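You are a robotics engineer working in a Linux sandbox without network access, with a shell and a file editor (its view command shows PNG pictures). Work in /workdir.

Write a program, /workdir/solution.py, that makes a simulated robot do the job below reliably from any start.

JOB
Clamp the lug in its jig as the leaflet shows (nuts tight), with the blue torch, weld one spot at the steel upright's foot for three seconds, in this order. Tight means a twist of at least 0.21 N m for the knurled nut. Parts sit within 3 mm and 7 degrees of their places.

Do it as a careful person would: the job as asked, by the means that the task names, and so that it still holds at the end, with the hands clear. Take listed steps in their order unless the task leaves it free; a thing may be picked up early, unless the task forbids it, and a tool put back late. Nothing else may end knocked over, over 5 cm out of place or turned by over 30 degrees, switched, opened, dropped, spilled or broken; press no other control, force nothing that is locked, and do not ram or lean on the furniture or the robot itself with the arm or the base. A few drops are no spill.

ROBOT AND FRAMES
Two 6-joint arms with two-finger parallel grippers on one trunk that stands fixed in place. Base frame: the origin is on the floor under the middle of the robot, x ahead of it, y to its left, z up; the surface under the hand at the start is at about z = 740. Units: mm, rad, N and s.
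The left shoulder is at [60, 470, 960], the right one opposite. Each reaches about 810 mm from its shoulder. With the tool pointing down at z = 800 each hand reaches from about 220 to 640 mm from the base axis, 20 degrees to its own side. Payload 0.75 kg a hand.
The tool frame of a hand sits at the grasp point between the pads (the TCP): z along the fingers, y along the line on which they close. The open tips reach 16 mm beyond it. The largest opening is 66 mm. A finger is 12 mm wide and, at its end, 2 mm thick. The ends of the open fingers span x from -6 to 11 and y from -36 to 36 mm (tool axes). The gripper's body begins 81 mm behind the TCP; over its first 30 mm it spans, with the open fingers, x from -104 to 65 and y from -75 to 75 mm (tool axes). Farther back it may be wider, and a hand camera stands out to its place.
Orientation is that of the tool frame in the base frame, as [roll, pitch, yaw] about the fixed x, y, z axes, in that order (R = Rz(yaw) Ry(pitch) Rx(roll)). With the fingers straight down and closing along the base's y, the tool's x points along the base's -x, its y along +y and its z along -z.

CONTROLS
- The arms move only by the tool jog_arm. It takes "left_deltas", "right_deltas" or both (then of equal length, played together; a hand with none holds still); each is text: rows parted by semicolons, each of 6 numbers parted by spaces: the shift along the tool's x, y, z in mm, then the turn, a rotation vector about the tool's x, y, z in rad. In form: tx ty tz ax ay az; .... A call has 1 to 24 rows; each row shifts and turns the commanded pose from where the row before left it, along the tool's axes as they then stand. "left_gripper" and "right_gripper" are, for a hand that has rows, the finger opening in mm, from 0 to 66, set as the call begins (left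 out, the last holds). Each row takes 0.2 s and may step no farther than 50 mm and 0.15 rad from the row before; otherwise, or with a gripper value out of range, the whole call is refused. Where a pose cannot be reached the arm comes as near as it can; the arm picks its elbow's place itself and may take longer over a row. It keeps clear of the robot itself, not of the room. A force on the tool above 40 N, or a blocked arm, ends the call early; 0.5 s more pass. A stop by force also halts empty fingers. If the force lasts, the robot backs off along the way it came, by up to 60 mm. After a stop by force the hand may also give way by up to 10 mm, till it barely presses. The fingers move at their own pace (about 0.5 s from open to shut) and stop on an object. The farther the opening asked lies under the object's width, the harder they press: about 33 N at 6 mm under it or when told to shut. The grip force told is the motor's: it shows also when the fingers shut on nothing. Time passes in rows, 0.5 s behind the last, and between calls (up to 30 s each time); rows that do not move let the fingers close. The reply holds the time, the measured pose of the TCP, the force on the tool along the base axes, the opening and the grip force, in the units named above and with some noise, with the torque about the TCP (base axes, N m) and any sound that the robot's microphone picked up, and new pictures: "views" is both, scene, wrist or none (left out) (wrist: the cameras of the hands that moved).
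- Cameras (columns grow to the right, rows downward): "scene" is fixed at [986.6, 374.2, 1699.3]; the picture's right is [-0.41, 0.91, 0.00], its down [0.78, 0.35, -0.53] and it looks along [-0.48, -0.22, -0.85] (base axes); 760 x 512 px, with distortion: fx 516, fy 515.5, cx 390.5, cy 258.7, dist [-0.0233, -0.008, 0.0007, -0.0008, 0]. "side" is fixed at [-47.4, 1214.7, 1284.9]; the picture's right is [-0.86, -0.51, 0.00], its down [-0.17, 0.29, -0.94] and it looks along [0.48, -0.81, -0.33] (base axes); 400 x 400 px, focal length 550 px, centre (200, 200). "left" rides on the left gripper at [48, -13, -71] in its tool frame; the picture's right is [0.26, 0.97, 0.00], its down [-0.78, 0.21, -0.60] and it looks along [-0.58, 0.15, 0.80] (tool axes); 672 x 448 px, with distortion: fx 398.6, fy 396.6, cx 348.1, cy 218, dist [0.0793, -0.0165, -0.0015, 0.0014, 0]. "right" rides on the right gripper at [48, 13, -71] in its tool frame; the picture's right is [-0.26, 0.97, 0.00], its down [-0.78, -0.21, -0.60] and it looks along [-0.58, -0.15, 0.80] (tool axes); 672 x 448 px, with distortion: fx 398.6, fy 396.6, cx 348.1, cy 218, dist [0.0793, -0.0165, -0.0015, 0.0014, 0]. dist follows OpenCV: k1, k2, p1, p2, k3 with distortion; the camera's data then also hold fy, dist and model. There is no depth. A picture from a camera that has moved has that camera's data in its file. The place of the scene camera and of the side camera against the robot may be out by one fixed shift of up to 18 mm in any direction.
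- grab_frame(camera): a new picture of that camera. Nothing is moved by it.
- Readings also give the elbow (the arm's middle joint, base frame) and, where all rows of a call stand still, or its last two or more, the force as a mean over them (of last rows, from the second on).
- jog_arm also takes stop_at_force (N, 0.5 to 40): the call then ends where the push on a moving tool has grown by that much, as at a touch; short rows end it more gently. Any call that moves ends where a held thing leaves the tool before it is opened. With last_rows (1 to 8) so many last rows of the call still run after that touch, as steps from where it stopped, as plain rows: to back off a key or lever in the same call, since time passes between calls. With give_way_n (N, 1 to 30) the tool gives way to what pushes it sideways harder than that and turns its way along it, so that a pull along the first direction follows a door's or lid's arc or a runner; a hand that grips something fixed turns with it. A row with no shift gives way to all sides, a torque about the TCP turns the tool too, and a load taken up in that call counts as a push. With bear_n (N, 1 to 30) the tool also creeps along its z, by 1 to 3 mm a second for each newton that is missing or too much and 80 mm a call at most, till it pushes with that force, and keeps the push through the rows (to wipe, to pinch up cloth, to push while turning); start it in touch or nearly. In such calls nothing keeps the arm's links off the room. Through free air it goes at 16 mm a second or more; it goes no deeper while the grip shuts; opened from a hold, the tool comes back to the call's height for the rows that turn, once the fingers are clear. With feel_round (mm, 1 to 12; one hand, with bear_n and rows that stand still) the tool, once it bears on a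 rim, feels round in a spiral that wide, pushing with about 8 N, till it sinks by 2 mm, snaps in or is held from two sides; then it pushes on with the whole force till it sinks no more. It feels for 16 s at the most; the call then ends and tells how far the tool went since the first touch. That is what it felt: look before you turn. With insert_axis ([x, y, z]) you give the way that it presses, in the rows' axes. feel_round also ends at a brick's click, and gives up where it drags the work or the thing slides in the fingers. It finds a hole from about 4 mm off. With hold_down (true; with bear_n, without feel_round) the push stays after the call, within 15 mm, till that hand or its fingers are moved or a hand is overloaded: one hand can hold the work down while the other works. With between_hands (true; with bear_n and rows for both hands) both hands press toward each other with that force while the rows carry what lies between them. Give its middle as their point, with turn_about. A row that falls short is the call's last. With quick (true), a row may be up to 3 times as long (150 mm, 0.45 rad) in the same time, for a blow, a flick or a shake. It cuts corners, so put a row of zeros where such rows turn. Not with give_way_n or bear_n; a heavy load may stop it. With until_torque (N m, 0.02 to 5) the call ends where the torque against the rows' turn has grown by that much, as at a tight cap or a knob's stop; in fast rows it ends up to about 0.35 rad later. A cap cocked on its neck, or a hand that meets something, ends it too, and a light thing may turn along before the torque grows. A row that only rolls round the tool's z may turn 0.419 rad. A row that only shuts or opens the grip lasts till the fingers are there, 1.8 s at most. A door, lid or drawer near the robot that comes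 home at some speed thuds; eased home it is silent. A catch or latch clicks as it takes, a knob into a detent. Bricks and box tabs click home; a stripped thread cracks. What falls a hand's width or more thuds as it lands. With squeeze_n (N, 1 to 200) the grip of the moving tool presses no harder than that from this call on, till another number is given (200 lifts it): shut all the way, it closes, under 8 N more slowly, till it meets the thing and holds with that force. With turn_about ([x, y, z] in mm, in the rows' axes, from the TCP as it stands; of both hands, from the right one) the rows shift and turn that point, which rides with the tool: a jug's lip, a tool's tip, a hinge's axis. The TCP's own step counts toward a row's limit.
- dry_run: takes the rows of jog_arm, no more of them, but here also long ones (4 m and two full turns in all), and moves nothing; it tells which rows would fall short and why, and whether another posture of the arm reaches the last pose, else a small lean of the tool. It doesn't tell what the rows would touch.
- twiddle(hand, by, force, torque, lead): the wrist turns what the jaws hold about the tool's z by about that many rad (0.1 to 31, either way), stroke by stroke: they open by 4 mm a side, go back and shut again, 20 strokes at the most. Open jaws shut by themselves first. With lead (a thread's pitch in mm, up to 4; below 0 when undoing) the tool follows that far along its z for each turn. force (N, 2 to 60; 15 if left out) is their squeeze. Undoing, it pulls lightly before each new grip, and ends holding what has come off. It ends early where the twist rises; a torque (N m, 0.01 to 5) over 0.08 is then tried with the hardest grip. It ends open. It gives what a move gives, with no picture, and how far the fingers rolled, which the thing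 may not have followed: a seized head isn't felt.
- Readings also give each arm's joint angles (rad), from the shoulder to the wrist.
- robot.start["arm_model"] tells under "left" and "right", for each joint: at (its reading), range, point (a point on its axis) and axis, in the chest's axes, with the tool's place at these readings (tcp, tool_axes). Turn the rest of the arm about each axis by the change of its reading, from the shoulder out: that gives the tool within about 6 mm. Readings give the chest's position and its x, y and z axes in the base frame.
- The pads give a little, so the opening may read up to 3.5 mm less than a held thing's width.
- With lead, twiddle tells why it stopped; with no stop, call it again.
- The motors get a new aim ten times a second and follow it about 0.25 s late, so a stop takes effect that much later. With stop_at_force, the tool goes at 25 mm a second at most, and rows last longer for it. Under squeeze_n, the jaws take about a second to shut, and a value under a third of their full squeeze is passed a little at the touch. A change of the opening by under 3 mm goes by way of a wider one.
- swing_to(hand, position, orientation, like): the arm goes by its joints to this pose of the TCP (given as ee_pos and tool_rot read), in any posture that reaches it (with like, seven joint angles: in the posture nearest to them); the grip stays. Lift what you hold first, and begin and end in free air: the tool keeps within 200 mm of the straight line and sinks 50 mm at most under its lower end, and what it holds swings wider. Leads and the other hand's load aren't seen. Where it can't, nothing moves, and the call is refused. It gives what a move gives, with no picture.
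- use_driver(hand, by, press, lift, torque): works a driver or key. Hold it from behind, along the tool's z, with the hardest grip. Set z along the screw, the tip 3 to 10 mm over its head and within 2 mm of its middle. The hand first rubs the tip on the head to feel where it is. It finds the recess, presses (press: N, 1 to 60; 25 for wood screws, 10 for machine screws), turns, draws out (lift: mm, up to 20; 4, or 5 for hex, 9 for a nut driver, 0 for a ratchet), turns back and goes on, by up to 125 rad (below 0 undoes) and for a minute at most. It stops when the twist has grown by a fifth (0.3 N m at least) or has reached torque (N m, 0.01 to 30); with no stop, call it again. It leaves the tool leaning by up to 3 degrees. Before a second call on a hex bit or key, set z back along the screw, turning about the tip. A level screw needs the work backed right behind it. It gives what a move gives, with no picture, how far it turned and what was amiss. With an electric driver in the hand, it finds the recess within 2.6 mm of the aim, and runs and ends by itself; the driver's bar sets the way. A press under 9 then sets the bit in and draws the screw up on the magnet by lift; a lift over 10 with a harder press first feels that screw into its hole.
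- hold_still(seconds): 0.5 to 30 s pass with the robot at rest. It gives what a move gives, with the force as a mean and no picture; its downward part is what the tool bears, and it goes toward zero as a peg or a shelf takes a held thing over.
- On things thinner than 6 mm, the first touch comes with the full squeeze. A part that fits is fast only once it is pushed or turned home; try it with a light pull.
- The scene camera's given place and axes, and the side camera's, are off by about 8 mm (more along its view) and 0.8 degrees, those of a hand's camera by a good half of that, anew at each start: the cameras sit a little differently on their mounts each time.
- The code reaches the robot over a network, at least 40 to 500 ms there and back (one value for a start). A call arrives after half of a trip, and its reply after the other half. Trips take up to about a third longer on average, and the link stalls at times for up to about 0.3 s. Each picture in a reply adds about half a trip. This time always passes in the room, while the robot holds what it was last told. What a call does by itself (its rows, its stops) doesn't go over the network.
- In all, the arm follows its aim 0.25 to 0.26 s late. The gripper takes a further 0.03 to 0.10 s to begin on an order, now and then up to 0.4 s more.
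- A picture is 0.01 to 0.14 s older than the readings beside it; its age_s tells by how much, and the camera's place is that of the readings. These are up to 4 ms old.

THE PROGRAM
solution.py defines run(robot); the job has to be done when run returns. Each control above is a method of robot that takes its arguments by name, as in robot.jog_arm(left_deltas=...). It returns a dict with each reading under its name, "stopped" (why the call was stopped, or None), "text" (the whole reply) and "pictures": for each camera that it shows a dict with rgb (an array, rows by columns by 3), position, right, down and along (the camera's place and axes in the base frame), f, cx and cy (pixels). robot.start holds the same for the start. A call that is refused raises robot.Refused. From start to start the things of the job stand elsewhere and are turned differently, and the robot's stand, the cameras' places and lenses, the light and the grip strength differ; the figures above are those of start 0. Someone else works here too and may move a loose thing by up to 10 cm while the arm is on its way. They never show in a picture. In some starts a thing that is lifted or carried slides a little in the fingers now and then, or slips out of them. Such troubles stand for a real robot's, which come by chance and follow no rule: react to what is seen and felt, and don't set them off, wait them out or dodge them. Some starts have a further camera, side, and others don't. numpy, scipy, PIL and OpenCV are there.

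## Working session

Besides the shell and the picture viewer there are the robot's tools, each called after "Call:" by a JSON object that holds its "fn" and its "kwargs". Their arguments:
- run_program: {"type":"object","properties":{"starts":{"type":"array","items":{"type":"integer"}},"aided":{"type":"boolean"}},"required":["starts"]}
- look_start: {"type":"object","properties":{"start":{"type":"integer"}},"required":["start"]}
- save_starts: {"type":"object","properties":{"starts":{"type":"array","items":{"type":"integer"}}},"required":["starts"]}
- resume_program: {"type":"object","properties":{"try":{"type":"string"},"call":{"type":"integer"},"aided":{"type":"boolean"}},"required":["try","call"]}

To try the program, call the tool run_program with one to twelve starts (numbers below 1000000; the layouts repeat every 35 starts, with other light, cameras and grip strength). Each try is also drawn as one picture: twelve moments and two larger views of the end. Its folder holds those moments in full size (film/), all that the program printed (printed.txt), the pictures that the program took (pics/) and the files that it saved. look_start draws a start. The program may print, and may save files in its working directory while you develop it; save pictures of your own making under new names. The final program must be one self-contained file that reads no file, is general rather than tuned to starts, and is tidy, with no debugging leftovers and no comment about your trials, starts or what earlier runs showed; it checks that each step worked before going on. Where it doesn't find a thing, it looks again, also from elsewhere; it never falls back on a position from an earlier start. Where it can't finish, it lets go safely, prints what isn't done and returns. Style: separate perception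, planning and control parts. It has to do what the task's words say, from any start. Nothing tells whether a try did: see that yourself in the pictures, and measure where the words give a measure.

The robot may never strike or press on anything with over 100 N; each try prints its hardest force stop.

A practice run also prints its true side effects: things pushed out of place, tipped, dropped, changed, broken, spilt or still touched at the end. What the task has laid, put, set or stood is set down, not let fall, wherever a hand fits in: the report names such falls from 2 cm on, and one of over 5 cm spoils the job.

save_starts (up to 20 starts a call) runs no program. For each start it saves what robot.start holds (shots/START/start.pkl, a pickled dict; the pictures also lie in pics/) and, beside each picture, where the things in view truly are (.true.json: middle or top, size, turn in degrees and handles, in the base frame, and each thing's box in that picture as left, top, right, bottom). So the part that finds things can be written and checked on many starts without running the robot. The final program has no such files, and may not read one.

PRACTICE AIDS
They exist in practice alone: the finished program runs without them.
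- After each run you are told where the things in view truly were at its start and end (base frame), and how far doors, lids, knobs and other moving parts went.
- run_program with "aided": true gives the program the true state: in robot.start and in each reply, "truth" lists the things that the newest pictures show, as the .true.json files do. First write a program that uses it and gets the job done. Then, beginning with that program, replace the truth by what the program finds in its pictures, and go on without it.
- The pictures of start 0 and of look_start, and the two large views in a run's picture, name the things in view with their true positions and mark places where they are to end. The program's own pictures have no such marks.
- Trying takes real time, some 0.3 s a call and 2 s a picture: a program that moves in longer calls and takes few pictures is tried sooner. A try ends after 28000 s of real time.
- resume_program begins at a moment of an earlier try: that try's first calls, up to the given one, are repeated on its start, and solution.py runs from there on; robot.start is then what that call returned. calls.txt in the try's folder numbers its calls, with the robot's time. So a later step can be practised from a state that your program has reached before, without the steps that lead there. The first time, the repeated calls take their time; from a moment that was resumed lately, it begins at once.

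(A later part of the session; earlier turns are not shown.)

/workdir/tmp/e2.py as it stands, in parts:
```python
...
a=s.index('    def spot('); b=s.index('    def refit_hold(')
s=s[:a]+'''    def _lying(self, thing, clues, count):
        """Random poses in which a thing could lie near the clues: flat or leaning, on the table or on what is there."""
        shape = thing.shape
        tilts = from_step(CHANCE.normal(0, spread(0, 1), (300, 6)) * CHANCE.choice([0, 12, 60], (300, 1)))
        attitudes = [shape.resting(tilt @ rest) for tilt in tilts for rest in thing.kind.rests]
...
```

```bash
cd /workdir; H=34 W=175 ./rc runs/039_start1086 runs/039_start1100 runs/039_start1107
```

```text
--- runs/039_start1086
107 DROP upright [ 98.8 227.6 131.1 1.7 -6.1 11.66]
109 TROUBLE the upright slipped out of the fingers
114 PATCHES [ 92.0 165.7 162.94] TRUE [331. 282. 29.] 69.0 38
121 choose upright [ -1.5 457.9 -31.5 5.7 -14.4 15.74] [0.1 63, 0.5 48, 0.6 63] TRUE [331. 282. 29.] 69.0 38
127 choose upright [ 294.7 154.0 1.0 -44.4 -71.2 -107.33] [0.9 181, 0.8 108, 0.8 104] TRUE [331. 282. 29.] 69.0 38
133 choose upright [ 324.3 293.0 -10.5 34.7 -22.8 -103.17] [0.7 152, 0.7 154, 0.7 151] TRUE [331. 282. 29.] 69.0 38
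140 choose upright [-197.1 369.3 62.8 -117.1 117.4 14.66] [0.1 230, 0.6 230, 0.6 224] TRUE [331. 282. 29.] 69.0 38
150 choose upright [ -4.6 283.5 35.7 -9.7 98.6 20.39] [0.1 186, 0.1 117, 0.5 97] TRUE [331. 282. 29.] 69.0 38
161 choose upright [140.0 -23.2 1.8 -3.8 56.2 -2.31] [0.7 111, 0.7 170, 0.7 168] TRUE [331. 282. 29.] 69.0 38
172 choose upright [ 30.2 298.2 18.1 5.3 -5.7 16.84] [0.3 218, 0.0 122, 0.7 139] TRUE [331. 282. 29.] 69.0 38
184 choose upright [ -6.7 61.5 32.2 -5.2 -23.3 1.49] [0.2 194, 0.6 147, 0.4 107] TRUE [331. 282. 29.] 69.0 38
195 choose upright [ 185.8 -23.4 0.5 -107.0 -0.7 143.92] [0.8 169, 0.8 171, 0.8 112] TRUE [331. 282. 29.] 69.0 38
209 choose upright [102.4 45.4 60.3 73.4 -95.7 78.61] [0.6 202, 0.6 86, 0.4 140] TRUE [331. 282. 29.] 69.0 38
221 choose upright [ 47.1 320.6 31.8 -6.3 -121.3 52.28] [0.6 180, 0.1 149, 0.1 204] TRUE [331. 282. 29.] 69.0 38
233 choose upright [-206.1 19.5 39.0 91.1 -95.5 54.68] [0.1 219, 0.6 174, 0.3 154] TRUE [331. 282. 29.] 69.0 38
242 choose upright [-208.3 39.3 35.5 -87.4 78.7 48.93] [0.2 212, 0.6 178, 0.3 209] TRUE [331. 282. 29.] 69.0 38
251 choose upright [-115.8 323.6 24.2 -9.6 30.3 107.96] [0.3 47, 0.1 195, 0.6 141] TRUE [331. 282. 29.] 69.0 38
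260 choose upright [-276.2 455.8 9.1 -53.7 15.8 -72.77] [0.7 197, 0.1 140, 0.0 218] TRUE [331. 282. 29.] 69.0 38
274 choose upright [ -27.6 406.4 70.1 -101.1 -136.7 17.73] [0.3 106, 0.2 171, 0.6 147] TRUE [331. 282. 29.] 69.0 38
286 choose upright [-202.0 -74.6 44.0 91.3 92.2 -52.29] [0.6 173, 0.1 165, 0.3 181] TRUE [331. 282. 29.] 69.0 38
298 choose upright [-213.1 527.4 32.7 -89.2 70.2 40.64] [0.1 162, 0.8 141, 0.1 170] TRUE [331. 282. 29.] 69.0 38
308 choose upright [ 160.2 -386.4 4.0 8.4 -0.4 -66.29] [0.3 173, 0.2 221, 0.6 160] TRUE [331. 282. 29.] 69.0 38
319 choose upright [ -9.7 -365.2 41.2 -81.6 87.7 63.78] [0.2 210, 0.3 209, 0.7 166] TRUE [331. 282. 29.] 69.0 38
328 choose upright [ 298.4 -442.8 -2.5 11.5 -19.6 -28.03] [0.4 147, 0.5 151, 0.4 154] TRUE [331. 282. 29.] 69.0 38
338 choose upright [-203.6 -564.5 15.2 -17.2 30.7 89.76] [0.2 211, 0.2 154, 0.7 171] TRUE [331. 282. 29.] 69.0 38
348 choose upright [-204.3 81.8 41.1 -83.6 -89.2 -62.69] [0.1 206, 0.7 190, 0.3 138] TRUE [331. 282. 29.] 69.0 38
362 choose upright [-175.2 179.8 40.9 -70.7 106.0 85.88] [0.3 186, 0.7 191, 0.1 205] TRUE [331. 282. 29.] 69.0 38
372 choose upright [-193.8 31. 11.4 -11.7 11.4 -89.94] [0.1 173, 0.1 218, 0.6 138] TRUE [331. 282. 29.] 69.0 38
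385 choose upright [177.8 -22.2 1.2 -18.0 5.8 178.99] [0.4 158, 0.1 176, 0.7 155] TRUE [331. 282. 29.] 69.0 38
397 choose upright [-40.1 73.6 74.5 170.9 0.0 1.76] [0.3 236, 0.4 131, 0.4 191] TRUE [331. 282. 29.] 69.0 38
406 choose upright [-203.4 63.0 13.0 -11.7 -22.5 -90.4 ] [0.1 219, 0.6 169, 0.3 147] TRUE [331. 282. 29.] 69.0 38
420 choose upright [ 195.4 -23.2 38.9 -145.7 -2.2 102.55] [0.7 83, 0.2 173, 0.5 143] TRUE [331. 282. 29.] 69.0 38
433 choose upright [-76.5 326.9 25.2 1.3 23.5 17.67] [0.1 232, 0.1 172, 0.8 156] TRUE [331. 282. 29.] 69.0 38
446 choose upright [ 21.3 -239.1 46.2 -60.9 48.7 67.91] [0.3 191, 0.5 88, 0.5 133] TRUE [331. 282. 29.] 69.0 38
--- runs/039_start1100
96 DROP upright [150.4 403.5 133.2 -0.4 0.1 -38.46]
98 TROUBLE the upright slipped out of the fingers
102 PATCHES [149.2 342.1 157.46] TRUE [182. 445. 15.] -35.0 110
109 choose upright [ 167.8 422.6 25.5 -105.7 33.6 -20.89] [0.6 208, 0.5 187, 0.5 136] TRUE [182. 445. 15.] -35.0 110
109 MOVE upright left [ -48.7 307.8 3. -3.6 125.6 -125.6 ] 15.2 pinch 5 askew 0 head 61 lean 21 camz 0.4 -> head -87 lean 41 camz 0.7
120 gripped 39.4 [ 0.2 1.0 -0.5 -0.1 0.2 0.29]
124 TROUBLE the upright slipped out of the fingers
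128 PATCHES [-46.6 283.6 148.43] TRUE [100. 246. 36.] -30.0 0
135 choose upright [ 99.2 245.3 6.7 -0.1 0.0 -29.65] [0.8 212, 0.8 237, 0.8 94] TRUE [100. 246. 36.] -30.0 0
135 MOVE upright left final 3.4 pinch 0 askew 0 head -30 lean 28 camz -0.5 -> head 0 lean 28 camz -0.5
148 gripped 5.4 [-0.2 0.5 -0.9 0.0 0.0 -0.16]
187 SET upright True 0.8 267 [ 0.2 -0.3 -0.2 -0.1 -0.0 0.13]
190 MOVE gusset left final 4.0 pinch 0 askew 0 head 143 lean 20 camz -0.3 -> head -90 lean 20 camz -0.3
203 gripped 4.9 [ 0.1 0.5 -0.8 0.1 0.1 0.08]
205 DROP gusset [ 66.0 204.9 159.3 16.1 25.8 152.21]
207 TROUBLE the gusset slipped out of the fingers
211 PATCHES [ 57.7 177.1 147.14] TRUE [ 50. 182. 9.] 141.0 128
218 choose gusset [ 57.3 190.8 17.7 -49.4 -140.0 67.69] [0.6 123, 0.8 106, 0.7 122] TRUE [ 50. 182. 9.] 141.0 128
218 MOVE gusset left [-95.8 238.4 7.4 0. 0. 165.23] 4.8 pinch 0 askew 0 head 142 lean 0 camz 0.0 -> head 75 lean 0 camz 0.0
229 gripped 4.9 [-0.0 -0.4 -0.2 0.0 0.0 0.01]
246 MOVE gusset left final 2.5 pinch 0 askew 0 head 75 lean 35 camz 0.6 -> head -90 lean 35 camz 0.6
258 gripped 4.9 [-0.1 0.1 0.0 -0.0 0. 0.01]
483 TROUBLE the gusset does not go down onto its place
500 PATCHES [-10.9 79.6 21.8 ] TRUE [26. 76. 15.] 92.0 90
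507 choose gusset [ 11.6 75.4 14.2 -71.2 66.9 -67.9 ] [0.4 130, 0.5 81, 0.7 107] TRUE [26. 76. 15.] 92.0 90
515 choose gusset [ 42.9 153.9 7.7 -58.3 -20.4 -106.58] [0.2 76, 0.4 112, 0.3 106] TRUE [ 50. 182. 9.] 141.0 128
523 choose gusset [ 17.3 69.3 16.6 -84.1 -83.6 63.52] [0.3 100, 0.5 88, 0.5 85] TRUE [26. 76. 15.] 92.0 90
531 choose gusset [ 84.8 278.2 9.5 -45.2 -77.6 -11.04] [0.9 11, 0.7 47, 0.9 43] TRUE [ 50. 182. 9.] 141.0 128
534 PATCHES [ 73.3 286.9 9.59] TRUE [ 50. 182. 9.] 141.0 128
541 choose gusset [-10.9 138.8 15.7 63.3 74.8 81.74] [0.5 47, 0.4 51, 0.4 96] TRUE [26. 76. 15.] 92.0 90
549 choose gusset [ 69.6 291.3 11.8 21. 89.1 -37.71] [0.8 22, 0.7 46, 0.9 30] TRUE [ 50. 182. 9.] 141.0 128
549 MOVE gusset left [-85.8 270.5 3. -56.8 76.3 56.89] 19.2 pinch 6 askew 0 head -124 lean 11 camz 0.0 -> head -107 lean 0 camz 0.0
560 gripped 0.0 [-1.1 0.6 7.9 -0.1 -0.5 0.22]
560 TROUBLE the fingers missed the gusset
--- runs/039_start1107
108 DROP upright [ 87.8 306.1 96.5 0.3 0.2 1.59]
110 TROUBLE the upright slipped out of the fingers
115 PATCHES [ 92.7 263.7 130.8 ] TRUE [ 89. 304. 53.] 2.0 0
122 choose upright [ 72.8 363.1 32.4 -11.3 -68.8 13.18] [0.0 245, 0.2 39, 0.4 210] TRUE [ 89. 304. 53.] 2.0 0
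130 choose upright [ 110.4 443.8 26.4 54.4 -20.3 -111.16] [0.3 187, 0.1 116, 0.0 176] TRUE [ 89. 304. 53.] 2.0 0
141 choose upright [-54.5 276.6 35.6 -84.8 85.2 64.16] [0.4 78, 0.1 139, 0.2 122] TRUE [ 89. 304. 53.] 2.0 0
150 choose upright [-89.1 325.0 39.7 93.4 62.3 -13.49] [0.7 155, 0.3 143, 0.0 273] TRUE [ 89. 304. 53.] 2.0 0
158 choose upright [243.0 358.9 43.4 59.4 96.6 -33.41] [0.6 139, 0.2 266, 0.4 218] TRUE [ 89. 304. 53.] 2.0 0
168 choose upright [ 40.0 70.3 36.3 -5.8 -109.9 8.02] [0.2 203, 0.6 153, 0.3 137] TRUE [ 89. 304. 53.] 2.0 0
178 choose upright [238.0 202.9 18.5 19.3 -76.3 103.54] [0.8 196, 0.8 206, 0.1 184] TRUE [ 89. 304. 53.] 2.0 0
187 choose upright [ 85.6 305.8 22.3 -0.1 0.0 -177.85] [0.7 236, 0.7 181, 0.8 96] TRUE [ 89. 304. 53.] 2.0 0
187 MOVE upright left final 2.6 pinch 0 askew 0 head 2 lean 20 camz 0.3 -> head 0 lean 20 camz 0.3
200 gripped 5.4 [ 0.0 -0.2 -0.5 0.0 0.2 0.53]
233 SET upright True 0.8 301 [ 0. -0.1 -0.1 0.2 -0.1 0.74]
237 MOVE gusset left [-85.5 263.0 7.4 0. 0. 6.14] 4.6 pinch 0 askew 0 head 2 lean 28 camz 0.5 -> head 96 lean 28 camz 0.5
252 gripped 5.1 [ 0.3 -0.6 -1.3 -0.0 -0.1 -0.18]
254 DROP gusset [ 85.2 204.3 114.6 -0.8 0.8 -86.14]
256 TROUBLE the gusset slipped out of the fingers
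261 PATCHES [ 66.9 209.1 126.43] TRUE [ 87. 202. 39.] -86.0 0
268 choose gusset [ 7.5 359.4 27.3 65.6 73.3 64.74] [0.3 89, 0.5 101, 0.3 108] TRUE [ 89. 261. 31.] -88.0 0
276 choose gusset [ 93.1 402.6 16.2 29.7 -49.9 -74.98] [0.4 91, 0.0 37, 0.0 89] TRUE [ 89. 261. 31.] -88.0 0
283 choose gusset [133.8 246.4 5.0 -87.6 -19.4 -15.27] [0.2 50, 0.4 44, 0.4 93] TRUE [ 89. 261. 31.] -88.0 0
291 choose gusset [ 93.4 362.1 12.2 79.1 -79.2 -57.74] [0.0 70, 0.6 102, 0.3 102] TRUE [ 89. 261. 31.] -88.0 0
299 choose gusset [ 84.4 320.4 34.7 82.0 76.7 70.98] [0.1 119, 0.4 93, 0.6 76] TRUE [ 89. 261. 31.] -88.0 0
308 choose gusset [ 114.5 50.0 18.0 124.6 -4.7 -125.91] [0.5 74, 0.4 70, 0.5 91] TRUE [ 87. 202. 39.] -86.0 0
318 choose gusset [-41.3 107.4 15.4 -95.9 89.5 -53.09] [0.3 101, 0.4 72, 0.4 68] TRUE [ 87. 202. 39.] -86.0 0
327 choose gusset [ 85.4 203.5 23.2 0.5 -0.8 -85.8 ] [0.7 124, 0.7 86, 0.8 87] TRUE [ 87. 202. 39.] -86.0 0
327 MOVE gusset left [ -81.8 292.1 7.4 -0. -0. -169.05] 4.8 pinch 0 askew 0 head 4 lean 20 camz 0.3 -> head -79 lean 20 camz 0.3
338 gripped 5.1 [ 0.1 0.6 -0.8 -0.0 -0.0 -0.08]
359 MOVE gusset left final 2.5 pinch 0 askew 0 head 101 lean 45 camz 0.7 -> head -90 lean 45 camz 0.7
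369 gripped 5.1 [ 0.3 0.2 -0.4 0.0 0.2 -0.03]
436 SET gusset True 0.8 168 [-0.3 0.5 -0.2 -0.2 -0.0 0.43]
ALL DONE
```

```bash
cd /workdir; grep -H PATCHES runs/039*/printed.txt | sed 's/runs.039_start//; s/.printed.txt//; s/\.0,/,/g; s/\.0)/)/g; s/, /,/g; s/  */ /g' | cut -c1-260; ls runs/039_start1107/*change*
```

```text
1085:123 PATCHES [101.99 214.07 128.14] [(2.9,177,503),(2.3,72,419),(1.4,199,464),(0.8,204,328),(1.1,-236,310),(0.9,-153,321),(1,-171,414),(0.9,231,508)] TRUE [198. 494. 3.] -32.0 90
1085:232 PATCHES [ 30.02 109.84 164.85] [(2.5,43,125),(1.7,6,330),(1.5,-60,321),(1.3,-129,276),(1.5,-173,408),(1.4,-131,416),(1.3,-255,303),(1.2,-145,462)] TRUE [ 59. 108. 3.] -179.0 90
1086:114 PATCHES [ 92.04 165.78 162.94] [(2.6,-14,454),(1.3,282,131),(1.1,278,59),(0.9,288,283),(1.2,-236,361),(1,-156,377),(0.9,-84,420),(0.8,-197,456)] TRUE [331. 282. 29.] 69.0 38
1088:119 PATCHES [ 38.18 269.17 127. ] [(3,-28,255),(2.4,92,467),(1.1,3,222),(1.9,-192,435),(0.8,18,278),(1,-20,473),(0.7,-86,435),(0.6,-17,544)] TRUE [-24. 254. 3.] -104.0 90
1088:366 PATCHES [-111.52 100.35 36.12] [(3.2,-132,109),(2.5,-96,86),(2.1,-83,134),(1,-112,100),(2.3,91,481),(1.9,-192,435),(1.3,-83,421),(1.4,9,501),(1.4,59,545)] TRUE [-114. 95. 13.] 1.0 72
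1088:384 PATCHES [-115.88 92.88 12.15] [(3.2,-131,109),(2.5,-96,86),(2.1,-83,134),(1,-116,93),(2.3,93,470),(1.7,-193,434),(1,-2,476),(1.1,44,544),(0.9,-16,539)] TRUE [-114. 95. 13.] 1.0 72
1088:474 PATCHES [ 89.14 339.89 131.16] [(2.1,26,510),(1.8,-66,445),(1.9,-110,410),(1.7,-17,541),(1.5,84,537),(1.4,-11,479),(1.3,88,491),(1.7,-198,431)] TRUE [101. 359. 31.] -82.0 0
1088:503 PATCHES [-50.81 424.02 21.6 ] [(1.9,-75,432),(1.9,-115,403),(1,-51,424),(2.1,28,507),(1.3,-11,477),(1.8,-196,433),(1.6,-17,541),(1.5,88,534),(1.3,94,494)] TRUE [ 92. 418. 31.] -82.0 0
1092:110 PATCHES [ 55.13 404.99 127.48] [(2.3,56,448),(2.5,-90,442),(1.9,-93,382),(1.7,-88,415),(1.3,143,387),(1.2,-12,465),(1,-20,414),(0.9,32,399)] TRUE [ 61. 447. 53.] -10.0 0
1092:228 PATCHES [ 25.59 332.32 111.25] [(2.1,105,325),(2.6,-79,460),(2.1,-84,371),(1.8,-91,415),(1.6,-38,434),(1.2,75,385),(1.2,119,383),(1.2,-9,456)] TRUE [ 50. 402. 31.] -103.0 0
1094:125 PATCHES [ 40.1 154.15 140.39] [(2.3,-71,341),(2.3,55,414),(2.3,-153,332),(1.8,-149,245),(1.2,30,236),(1.2,-74,120),(1.5,-160,125),(1.3,-111,384)] TRUE [-84. 332. 11.] 69.0 90
1094:313 PATCHES [ 2.61 321.87 126.61] [(2.2,8,359),(2.1,-160,334),(2,-159,265),(1.6,-26,394),(1.8,-135,373),(1.4,-99,257),(1.7,-147,217),(1.5,-157,143)] TRUE [ -5. 312. 31.] -120.0 0
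1095:120 PATCHES [127.06 332.64 178.73] [(3.1,112,396),(2.2,81,422),(1.6,133,447)] TRUE [110. 392. 38.] -43.0 57
1095:332 PATCHES [ 48.51 297.6 123.52] [(2.4,85,392),(1.6,94,359),(0.5,53,394),(0.5,-212,-48),(0.4,-263,-3)] TRUE [ 74. 314. 31.] -117.0 0
1095:620 PATCHES [-50.72 92.83 21.06] [(3.2,-41,95),(1,-51,93),(2.2,71,318),(2.3,85,393),(1.8,94,361),(0.5,53,388)] TRUE [-50. 93. 22.] 89.0 0
1096:152 PATCHES [173.45 367.99 173.63] [(2.6,-274,386),(0.8,162,433),(0.7,59,529),(0.5,148,480),(1,-276,451)] TRUE [173. 436. 45.] -29.0 0
1096:238 PATCHES [-12.55 230.11 104.99] [(3.4,-9,235),(1.9,-23,206),(2.2,144,388),(0.9,-187,261),(0.7,-191,228),(0.4,21,208),(0.6,-276,262),(0.4,124,350)] TRUE [ -8. 223. 9.] 131.0 128
1100:102 PATCHES [149.2 342.12 157.46] [(2.6,164,416),(0.7,149,347),(0.7,173,483)] TRUE [182. 445. 15.] -35.0 110
1100:128 PATCHES [-46.62 283.69 148.43] [(3,103,228),(2.6,141,277),(2.3,162,413),(1.1,70,-412),(1,3,-411),(1.2,43,-577),(1.1,251,-493),(1.1,91,-567)] TRUE [100. 246. 36.] -30.0 0
1100:211 PATCHES [ 57.73 177.13 147.14] [(2.9,43,175),(1.2,83,313),(0.7,75,207),(0.5,19,144),(1,-251,-488),(0.8,-256,-461),(0.6,204,-483),(0.4,-183,-496)] TRUE [ 50. 182. 9.] 141.0 128
1100:500 PATCHES [-10.99 79.66 21.8 ] [(2.1,22,78),(2.9,43,174),(1,-11,80),(1.3,88,319),(1.2,122,361),(1.1,134,-454),(1.1,203,-459),(1.1,229,-527),(1.1,36,-594)] TRUE [26. 76. 15.] 92.0 90
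1100:534 PATCHES [ 73.39 286.91 9.59] [(2.9,43,175),(1,73,287),(1.3,87,318),(2.1,21,78),(1.2,122,361),(1.7,-251,-489),(1.3,-261,-459),(1.2,227,-527),(1.2,36,-591)] TRUE [ 50. 182. 9.] 141.0 128
1100:568 PATCHES [ 67.02 293.39 12.64] [(2.1,42,272),(2.9,43,175),(1.9,78,238),(2.3,-35,321),(2,13,367),(1,67,293),(1.6,-3,293),(2,52,426),(2.1,21,78)] TRUE [ 50. 182. 9.] 141.0 128
1100:584 PATCHES [ 75.79 272.96 4.66] [(2.2,38,273),(2,78,242),(2.9,43,175),(2.3,-36,322),(1,76,273),(1.9,13,367),(1.6,-6,295),(2,55,424),(2.1,22,78)] TRUE [ 50. 182. 9.] 141.0 128
1102:128 PATCHES [ 93.85 359.31 131.69] [(3,85,402),(2.2,103,359),(2.2,-47,348),(2.6,-105,304),(2.1,-31,275),(1.9,20,214),(2.1,-119,232),(1.6,133,191)] TRUE [ 82. 405. 53.] 22.0 0
1102:213 PATCHES [ -6.64 251.98 107.11] [(2.8,19,256),(2.6,123,306),(1.7,-41,298),(1.5,45,221),(1.3,-79,273),(1.3,-104,357),(1.4,37,91),(1.3,140,177)] TRUE [ 21. 260. 30.] -51.0 0
1105:123 PATCHES [ 98.4 353.38 141.1 ] [(2.7,61,421),(2.2,109,425),(2.3,60,473),(0.4,82,358)] TRUE [ 77. 414. 52.] 30.0 18
1105:210 PATCHES [ -5.57 338.24 110. ] [(2.6,-20,369),(2.4,106,363),(1.4,-48,382)] TRUE [-26. 366. 11.] 119.0 90
1107:115 PATCHES [ 92.75 263.74 130.8 ] [(3.1,22,400),(1.6,52,450),(1.2,-105,267),(1.2,-106,341),(0.9,277,383),(1,-237,314),(1,-267,251),(0.9,-251,383)] TRUE [ 89. 304. 53.] 2.0 0
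1107:261 PATCHES [ 66.93 209.15 126.43] [(3.1,22,399),(2.1,57,444),(1.3,104,274),(1.6,69,389),(1.1,135,303),(1.5,146,410),(1.4,115,458),(1.1,-103,263)] TRUE [ 87. 202. 39.] -86.0 0
1113:57 PATCHES [ 20.44 37.33 132.06] [(2.9,60,55),(2.9,-22,81),(2,-175,64),(2.6,66,405),(1.9,-132,229),(2.3,-172,313),(2.4,108,439),(1.6,-206,-92)] TRUE [22. 93. 17.] -16.0 15
1113:144 PATCHES [171.82 321.9 138.55] [(3,121,398),(2.5,178,388),(2,-119,343),(1.8,54,91),(2,-170,336),(1.8,-151,234),(1.3,4,196),(1.3,-239,-48)] TRUE [143. 393. 20.] -75.0 90
1113:375 PATCHES [-58.38 141.88 36.05] [(1,-58,142),(2.1,53,95),(1.6,-4,198),(1.8,-135,265),(1.6,59,161),(2.7,175,398),(1.8,-169,351),(1.6,-111,337),(1.4,-191,257)] TRUE [-57. 115. 3.] 1.0 90
1113:385 PATCHES [-58.33 114.2 0.69] [(1,-58,114),(0.9,-46,113),(1.4,54,87),(2.6,175,401),(1,-138,36),(1,13,212),(1.5,-237,-53),(1.3,-235,4),(1,-66,-106)] TRUE [-57. 115. 3.] 1.0 90
1113:408 PATCHES [-57.16 114.62 1.02] [(1,-57,115),(1.4,59,96),(2.7,175,399),(1.2,-0,203),(1.1,73,155),(1.2,-150,241),(1.3,-238,-50),(1.1,-110,334),(1.2,-152,354)] TRUE [-53. 117. 3.] 4.0 90
1113:636 PATCHES [ -4.34 245.7 126.85] [(3,3,299),(1.6,17,273),(2.3,137,350),(2.1,-138,345),(2.2,-190,336),(1.8,-150,233),(1.9,-174,51),(1.8,-230,-96)] TRUE [ 14. 290. 3.] -38.0 90
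runs/039_start1107/v0115a_change.png
runs/039_start1107/v0261a_change.png
```

```bash
cd /workdir; python3 - <<'EOF'
import cv2,numpy as np
fs=['runs/039_start1107/v0115a_change.png','runs/039_start1094/v0125a_change.png','runs/039_start1088/v0474a_change.png']
cv2.imwrite('tmp/a.png',cv2.resize(np.vstack([cv2.imread(f) for f in fs]),None,fx=0.85,fy=0.85))
EOF
```

```text
(no output)
```

View /workdir/tmp/a.png

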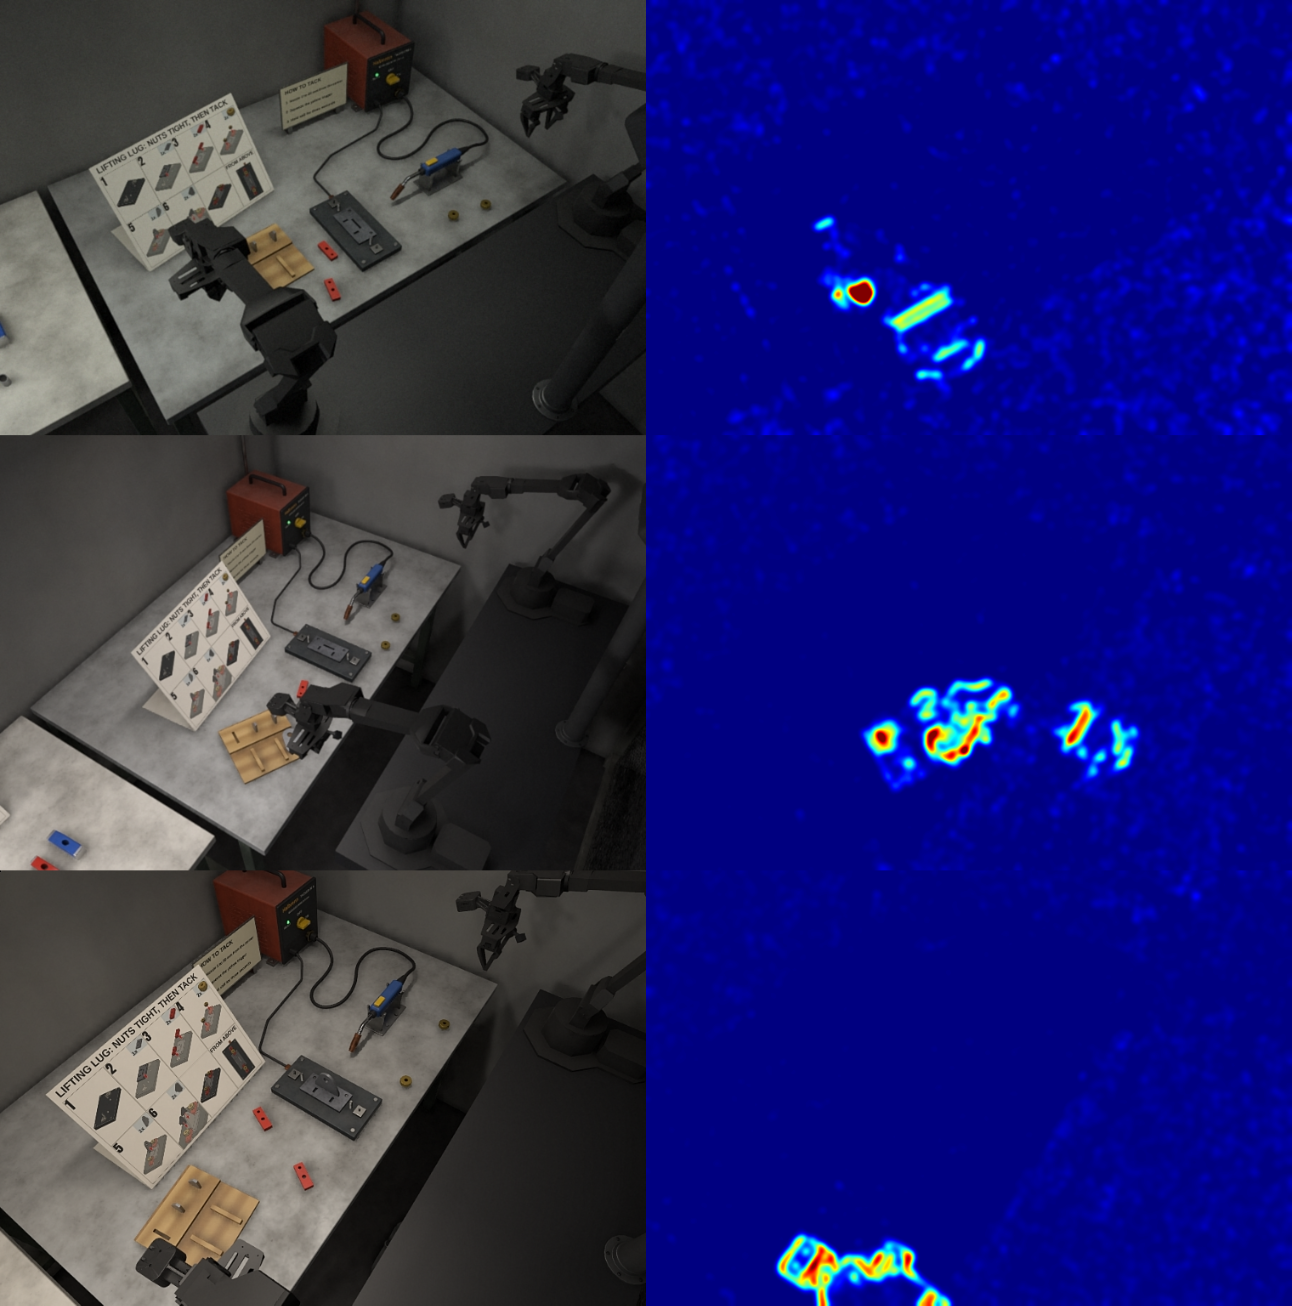

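```bash
cd /workdir; for s in 1088 1095 1113; do echo "-- $s"; grep -E "MOVE|TROUBLE|gripped|SET|DROP" runs/039_start$s/printed.txt | sed 's/  */ /g' | cut -c1-190; done; W=150 ./pr 039:1100 258 330 | grep -E "SINK|gusset" | head -50
```

```text
-- 1088
39 MOVE plate left final 3.6 pinch 0 askew 0 head -83 lean 45 camz 0.7 -> head 0 lean 45 camz 0.7
50 gripped 57.8 [-0.45 -0.24 -0.21 0.02 -0.12 0.03]
91 SET plate True 0.92 695 [-0.28 0.13 -0.13 0.34 -0.07 -0.03]
95 MOVE upright left [-88.2 93.86 7.4 0. 0. 29.33] 4.7 pinch 0 askew 0 head 6 lean 10 camz -0.2 -> head 29 lean 10 camz -0.2
111 gripped 5.3 [ 0.88 0.05 0.31 0.05 -0.02 0.13]
113 DROP upright [ 54.19 317.15 95.31 -0.33 2.36 14.83]
115 TROUBLE the upright slipped out of the fingers
125 MOVE upright left final 10.2 pinch 11 askew 0 head 8 lean 10 camz 0.2 -> head -94 lean 81 camz -0.9
138 gripped 15.2 [-0.94 -0.93 1.62 0.28 -0.04 0.04]
348 TROUBLE the upright does not go down onto its place
391 MOVE upright left final 9.2 pinch 11 askew 0 head -113 lean 9 camz -0.1 -> head -94 lean 81 camz -0.9
404 gripped 16.0 [-0.42 0.4 -0.85 -0.18 0.03 -0.01]
449 SET upright True 0.76 360 [-0.26 0.1 0.11 0.5 0.16 0.6 ]
452 MOVE gusset left [-40.36 246.93 7.4 0. 0. 1.47] 5.3 pinch 0 askew 0 head 7 lean 27 camz 0.5 -> head 91 lean 28 camz 0.5
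465 gripped 4.9 [-0.24 0.76 -0.41 0.26 -0.14 0.2 ]
467 DROP gusset [ 98.21 357.79 110.79 -0.74 1.48 -81.6 ]
469 TROUBLE the gusset slipped out of the fingers
494 MOVE gusset left final 3.2 pinch 0 askew 0 head -76 lean 41 camz 0.6 -> head -90 lean 45 camz 0.7
496 TROUBLE the gusset has moved
509 MOVE gusset left [-95.38 293.79 7.4 0. 0. 165.43] 5.8 pinch 0 askew 0 head 9 lean 28 camz 0.5 -> head -105 lean 28 camz 0.5
520 gripped 4.9 [-0.22 -0.09 -0.25 -0.04 -0.21 -0.21]
538 MOVE gusset left final 3.2 pinch 0 askew 0 head 76 lean 49 camz 0.8 -> head -90 lean 49 camz 0.8
548 gripped 4.9 [ 0.68 -0.26 -0.07 0.32 0.1 -0.05]
591 SET gusset True 0.86 182 [-0.42 0.62 -0.05 -0.15 -0.2 0.31]
-- 1095
43 MOVE plate left final 3.7 pinch 0 askew 0 head -117 lean 45 camz 0.7 -> head 0 lean 45 camz 0.7
55 gripped 57.6 [ 0.82 -0.25 -0.23 0.17 0.07 0.05]
93 SET plate True 0.92 680 [ 0.07 -0.52 -0.15 0.3 -0.02 0.03]
97 MOVE upright left final 3.0 pinch 0 askew 0 head -27 lean 55 camz 0.8 -> head -0 lean 55 camz 0.8
112 gripped 5.6 [-0.92 0.87 -0.84 -0.05 -0.07 -0.04]
114 DROP upright [123.71 407.43 155.46 8.71 -0.52 -36.16]
116 TROUBLE the upright slipped out of the fingers
127 MOVE upright left [-24.58 275.46 3. 76.12 -57.36 -57.36] 15.8 pinch 5 askew 0 head -133 lean 3 camz 0.0 -> head 16 lean 35 camz 0.6
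141 gripped 39.2 [-0.52 0.55 -0.7 -0.01 0.22 0.12]
160 MOVE upright left final 9.1 pinch 11 askew 0 head 36 lean 10 camz 0.2 -> head -94 lean 81 camz -0.9
174 gripped 15.2 [-0.34 -0.32 1.56 -0.02 -0.04 0.17]
310 SET upright True 0.78 265 [-0.65 0.09 0.06 0.37 0.05 -0.46]
314 MOVE gusset left [-34.29 227.25 7.4 0. 0. 108.68] 5.3 pinch 0 askew 0 head -26 lean 20 camz 0.3 -> head -161 lean 20 camz 0.3
324 gripped 4.8 [-0.36 -0.06 -0.55 -0.12 0.01 -0.08]
326 DROP gusset [ 64.86 319.74 109.7 0.89 11.47 -155.25]
328 TROUBLE the gusset slipped out of the fingers
339 MOVE gusset left [-86.73 252.16 7.4 0. 0. 155.55] 5.5 pinch 0 askew 0 head -25 lean 10 camz -0.2 -> head -114 lean 10 camz -0.2
352 gripped 4.8 [ 0.44 -0.09 -0.02 -0.23 0.01 0. ]
369 MOVE gusset left final 3.2 pinch 0 askew 0 head 65 lean 41 camz 0.7 -> head -90 lean 41 camz 0.7
381 gripped 4.8 [-1.34 -0.12 -0.15 -0.17 0.03 0.22]
603 TROUBLE the gusset does not go down onto its place
627 MOVE gusset left final 3.0 pinch 0 askew 0 head -1 lean 45 camz 0.7 -> head -90 lean 45 camz 0.7
637 gripped 4.8 [ 0.31 -0.07 -0.19 -0.05 -0.03 -0.02]
708 SET gusset True 0.86 174 [-0.15 -0.03 -0.07 -0.48 0.03 0.03]
-- 1113
41 MOVE plate left final 3.1 pinch 0 askew 0 head -129 lean 20 camz -0.3 -> head 0 lean 20 camz -0.3
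50 gripped 57.7 [ 0.1 0.16 -0.7 0.13 0. -0.07]
53 TROUBLE the plate slipped out of the fingers
63 MOVE plate left final 3.6 pinch 0 askew 0 head -41 lean 30 camz 0.4 -> head 0 lean 20 camz 0.3
75 gripped 57.7 [ 0.23 -0.25 -0.91 -0.03 -0.15 -0.05]
120 SET plate True 0.92 642 [-0.5 0.31 -0.24 0.27 0.02 0.01]
124 MOVE upright left final 2.5 pinch 0 askew 0 head -40 lean 35 camz 0.6 -> head -0 lean 35 camz 0.6
136 gripped 5.5 [ 0.06 0.08 0.37 0.06 -0.1 0.05]
138 DROP upright [176.95 377.77 108.27 11.09 -0.6 -56.97]
140 TROUBLE the upright slipped out of the fingers
151 MOVE upright left final 8.9 pinch 11 askew 0 head 34 lean 10 camz 0.2 -> head -94 lean 81 camz -0.9
165 gripped 15.1 [ 0.06 -0.23 1.09 0.14 0.07 0.18]
357 TROUBLE the upright does not go down onto its place
391 MOVE upright left final 10.5 pinch 11 askew 0 head 111 lean 9 camz 0.2 -> head -94 lean 81 camz -0.9
401 gripped 0.0 [ 1.64 -0.21 6.99 0.5 0.28 -0.08]
401 TROUBLE the fingers missed the upright
415 MOVE upright left final 10.3 pinch 12 askew 0 head 70 lean 10 camz 0.2 -> head -86 lean 81 camz -0.9
427 gripped 14.8 [-0.16 -0.64 1.08 0.15 0.15 0.06]
611 SET upright True 0.85 276 [-0.59 0.16 0.41 -0.11 -0.2 0.55]
615 MOVE gusset left [-37.96 228.2 7.4 0. 0. 147.73] 4.6 pinch 0 askew 0 head -40 lean 28 camz 0.5 -> head -122 lean 28 camz 0.5
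628 gripped 4.9 [-1.19 0.15 0.21 -0.01 -0.07 0.03]
630 DROP gusset [ 17.58 259.6 107.1 1.06 -7. 173.03]
632 TROUBLE the gusset slipped out of the fingers
643 MOVE gusset left [ 0.69 221.34 7.4 0. 0. -20.55] 4.7 pinch 0 askew 0 head -40 lean 28 camz 0.5 -> head 69 lean 28 camz 0.5
654 gripped 4.9 [-0.21 -0.12 0.39 -0.16 0.02 0.07]
672 MOVE gusset left final 2.6 pinch 0 askew 0 head -111 lean 41 camz 0.7 -> head -90 lean 41 camz 0.7
686 gripped 4.9 [-0.84 -0.28 -0.57 -0.17 -0.11 -0.31]
725 SET gusset True 0.84 151 [ 0.17 0.73 -0.38 -0.12 -0.32 0.81]
266 gusset [25.4 22.37 60.95 0.19 -0.01 0.11] slip [-0.08 0.04 -0.82 0.15 -0.38 0.21] TRUE [25. 22. 75.] 0.0 0
269 gusset [26.71 19.04 52.39 0.1 -0.49 0.05] slip [-0.01 -0.01 -0.05 -0.01 -0.11 -0.03] TRUE [27. 19. 67.] 0.0 0
272 gusset [25.65 13.61 42.66 -0.3 -0.04 0.08] slip [-0.17 0.07 0.32 -0.04 -0.05 -0.26] TRUE [26. 13. 57.] 0.0 1
272 SINK [0.65 1.31 14.66 -0.3 -0.04 0.08] pressed 0.0 0 q1 1.116
275 gusset [26.38 11.82 41.9 -1.17 -0.03 0.39] slip [0.07 0.09 0.34 -0.05 0.57 -0.16] TRUE [27. 12. 57.] 0.0 1
275 SINK [1.38 -0.48 13.9 -1.17 -0.03 0.39] pressed 1.5 0 q1 1.119
278 gusset [23.33 13.36 36.03 1. 0.35 -0.14] slip [-0.28 -0.24 -0.92 0.22 -1.96 0.4] TRUE [23. 12. 50.] 0.0 1
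278 SINK [-1.67 1.06 8.03 1. 0.35 -0.14] pressed 0.0 0 q1 1.130
281 gusset [25.3 12.3 34.88 -2.34 -0.15 -0.21] slip [0.29 0.16 0.56 -0.18 1.4 -0.27] TRUE [25. 12. 50.] 0.0 1
281 SINK [0.3 0. 6.88 -2.34 -0.15 -0.21] pressed 0.0 1 q1 1.131
284 gusset [26.16 13.74 35.41 2.99 -1.08 -0.14] slip [-0.95 -0.37 -1.11 0.57 -3.83 0.67] TRUE [26. 11. 50.] 0.0 1
284 SINK [1.16 1.44 7.41 2.99 -1.08 -0.14] pressed 4.0 1 q1 1.133
287 gusset [26.79 13.75 35.75 3.22 -1.27 -0.14] slip [-0.01 -0.19 -0.31 0.35 -0.32 0.29] TRUE [26. 11. 50.] 0.0 2
287 SINK [1.79 1.45 7.75 3.22 -1.27 -0.14] pressed 4.4 2 q1 1.135
290 gusset [26.21 13.76 35.4 2.85 -0.77 0.11] slip [-0.11 0.04 0.27 0.08 0.07 -0.07] TRUE [26. 11. 49.] 0.0 2
290 SINK [1.21 1.46 7.4 2.85 -0.77 0.11] pressed 4.0 3 q1 1.138
293 gusset [26.3 13.79 35.48 2.82 -0.62 0.02] slip [-0.02 -0.06 -0.16 0.11 -0.27 0.1] TRUE [26. 11. 49.] 0.0 2
293 SINK [1.3 1.49 7.48 2.82 -0.62 0.02] pressed 4.1 4 q1 1.139
296 gusset [26.63 13.77 35.76 2.65 -0.57 0.19] slip [0.09 -0.1 -0.3 0.17 -0.17 0.03] TRUE [26. 11. 49.] 0.0 3
296 SINK [1.63 1.47 7.76 2.65 -0.57 0.19] pressed 4.4 5 q1 1.140
299 gusset [27.22 13.9 35.62 2.49 -0.12 0.37] slip [-0.18 -0.07 -0.08 0.17 -0.48 0.1] TRUE [27. 11. 49.] 1.0 4
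299 SINK [2.22 1.6 7.62 2.49 -0.12 0.37] pressed 7.4 5 q1 1.144
302 gusset [25.35 16.98 58.75 -2.93 0.07 0.96] slip [1.54 0.13 1.1 0.21 5.18 -0.38] TRUE [25. 18. 73.] 0.0 4
305 gusset [25. 18.64 49.82 -0.06 0.26 0.54] slip [-0.12 0.13 0.2 0.04 -0.23 -0.58] TRUE [25. 18. 64.] 0.0 2
308 gusset [25.69 15.93 41.47 0.06 0.15 0.52] slip [-0. 0.07 0.01 -0.12 0.01 -0.3] TRUE [26. 16. 56.] -1.0 2
308 SINK [0.69 3.63 13.47 0.06 0.15 0.52] pressed 0.0 0 q1 1.131
311 gusset [26.65 13.29 41.01 3.2 -0.35 -0.91] slip [-1.19 -0.17 -0.97 -0.32 -4.22 0.96] TRUE [26. 11. 55.] -1.0 2
311 SINK [1.65 0.99 13.01 3.2 -0.35 -0.91] pressed 0.0 0 q1 1.145
314 gusset [26.12 13.34 40.84 3.42 -0.36 -1.41] slip [-0.09 -0.09 -0.33 0.01 -0.61 0.28] TRUE [26. 10. 54.] -1.0 2
314 SINK [1.12 1.04 12.84 3.42 -0.36 -1.41] pressed 1.6 0 q1 1.149
317 gusset [25.73 13.66 35.85 2.68 0.11 -1.63] slip [0.23 0.09 0.22 -0.15 0.77 -0.12] TRUE [25. 11. 50.] -1.0 3
317 SINK [0.73 1.36 7.85 2.68 0.11 -1.63] pressed 0.0 0 q1 1.157
320 gusset [25.88 13.64 35.75 2.95 0.34 -1.36] slip [-0.08 -0.02 -0.15 -0. -0.34 0.01] TRUE [26. 11. 49.] -1.0 3
320 SINK [0.88 1.34 7.75 2.95 0.34 -1.36] pressed 0.0 1 q1 1.158
323 gusset [26.1 13.68 35.7 2.64 0.49 -1.12] slip [-0.06 -0.01 0.01 0.01 -0.16 0.] TRUE [26. 11. 49.] -1.0 3
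323 SINK [1.1 1.38 7.7 2.64 0.49 -1.12] pressed 0.0 2 q1 1.158
326 gusset [26.33 13.74 35.75 2.32 0.61 -0.95] slip [0.05 -0.07 -0.16 0.1 -0.11 0.1] TRUE [26. 11. 49.] -1.0 4
326 SINK [1.33 1.44 7.75 2.32 0.61 -0.95] pressed 0.1 3 q1 1.157
329 gusset [26.43 13.86 35.72 2.32 1.04 -0.79] slip [-0.1 -0.04 -0.02 0.17 -0.27 0.02] TRUE [26. 11. 49.] -1.0 4
329 SINK [1.43 1.56 7.72 2.32 1.04 -0.79] pressed 0.0 4 q1 1.160
```

```bash
cd /workdir; W=170 ./pr 039:1100 305 314; ls runs/039_start1100 | grep -E "v03(08|11)"; cat tile.py | head -30; python3 - <<'EOF'
import cv2,numpy as np,glob
d='runs/039_start1100/'
ims=[[cv2.resize(cv2.imread(glob.glob(d+f'v{n:04d}{c}*')[0])[110:330,190:500],None,fx=2.4,fy=2.4,interpolation=cv2.INTER_CUBIC) for c in 'ab'] for n in (308,311)]
cv2.imwrite('tmp/a.png',np.vstack([np.hstack(r) for r in ims]))
EOF
```

```text
305 watch left moved [0.04 -0.01 0.31 -0.04 -0.08 0.07] [0.71 338, 0.74 886, 0.73 95] F [-6.1 6.1 0.1]
305 watch right moved [-0.7 1.45 -0.28 -0. -0.05 -0.03] [0.80 161, 0.81 465, 0.80 40] F [-3.4 -7.9 -1.6]
305 gusset [25. 18.64 49.82 -0.06 0.26 0.54] slip [-0.12 0.13 0.2 0.04 -0.23 -0.58] TRUE [25. 18. 64.] 0.0 2
308 watch left moved [0.09 -0.04 0.42 -0. -0.06 -0.02] [0.71 286, 0.74 857, 0.78 94] F [-6.9 4.8 0.8]
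308 watch right moved [-0.65 1.19 -0.36 -0.01 -0.06 -0.05] [0.81 159, 0.81 454, 0.77 38] F [-3.4 -7.9 -1.6]
308 gusset [25.69 15.93 41.47 0.06 0.15 0.52] slip [-0. 0.07 0.01 -0.12 0.01 -0.3] TRUE [26. 16. 56.] -1.0 2
308 SINK [0.69 3.63 13.47 0.06 0.15 0.52] pressed 0.0 0 q1 1.131
311 watch left moved [-0.15 0.12 0.23 -0.01 -0.07 -0.04] [0.72 303, 0.57 847, 0.80 102] F [1.2 -0.6 1.2]
311 watch right moved [-0.53 1.75 -0.45 -0.15 -0.04 -0.07] [0.81 148, 0.72 446, 0.61 41] F [-3.4 -7.9 -1.6]
311 gusset [26.65 13.29 41.01 3.2 -0.35 -0.91] slip [-1.19 -0.17 -0.97 -0.32 -4.22 0.96] TRUE [26. 11. 55.] -1.0 2
311 SINK [1.65 0.99 13.01 3.2 -0.35 -0.91] pressed 0.0 0 q1 1.145
314 watch left moved [-0.25 0. 0.34 -0.12 -0.16 0.03] [0.68 308, 0.54 851, 0.78 102] F [-0.4 2.6 2.1]
314 watch right moved [-0.64 1.38 -0.47 -0.04 -0.04 -0.07] [0.81 148, 0.70 436, 0.56 37] F [-3.4 -7.9 -1.6]
314 gusset [26.12 13.34 40.84 3.42 -0.36 -1.41] slip [-0.09 -0.09 -0.33 0.01 -0.61 0.28] TRUE [26. 10. 54.] -1.0 2
314 SINK [1.12 1.04 12.84 3.42 -0.36 -1.41] pressed 1.6 0 q1 1.149
v0308a_watch.png
v0308b_watch.png
v0311a_watch.png
v0311b_watch.png
import cv2,sys,numpy as np,glob
def tile(files,out,cols=3,scale=1.0,gamma=1.0):
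    ims=[]
    for f in files:
        im=cv2.imread(f) if isinstance(f,str) else f.copy()
        if gamma!=1: im=(255*(im/255.)**gamma).astype(np.uint8)
        if ims or scale!=1:
            sz=(ims[0].shape[1],ims[0].shape[0]) if ims else (int(im.shape[1]*scale),int(im.shape[0]*scale))
            im=cv2.resize(im,sz,interpolation=cv2.INTER_AREA if sz[0]<im.shape[1] else cv2.INTER_CUBIC)
        if isinstance(f,str): cv2.putText(im,f.split('/')[-1][:-4],(5,im.shape[0]-8),0,0.6,(0,255,255),1)
        ims.append(im)
    while len(ims)%cols: ims.append(np.zeros_like(ims[0]))
    cv2.imwrite(out,np.vstack([np.hstack(ims[i:i+cols]) for i in range(0,len(ims),cols)]))
if __name__=='__main__':
    d=sorted(glob.glob('runs/'+sys.argv[1].replace(':','_start')+('' if ':' in sys.argv[1] else '_*')))[0]; cols=int(sys.argv[2]); sc=float(sys.argv[3])
    fs=[]
    for n in sys.argv[4:]:
        g=sorted(glob.glob(f'{d}/pics/{n}*.png')) or sorted(glob.glob(f'{d}/{n}*.png')+glob.glob(f'{d}/{n}*.jpg'))
        fs.append(g[0])
    tile(fs,'tmp/a.png',cols,sc,1.0 if sys.argv[4][0]=="v" else 0.75)
```

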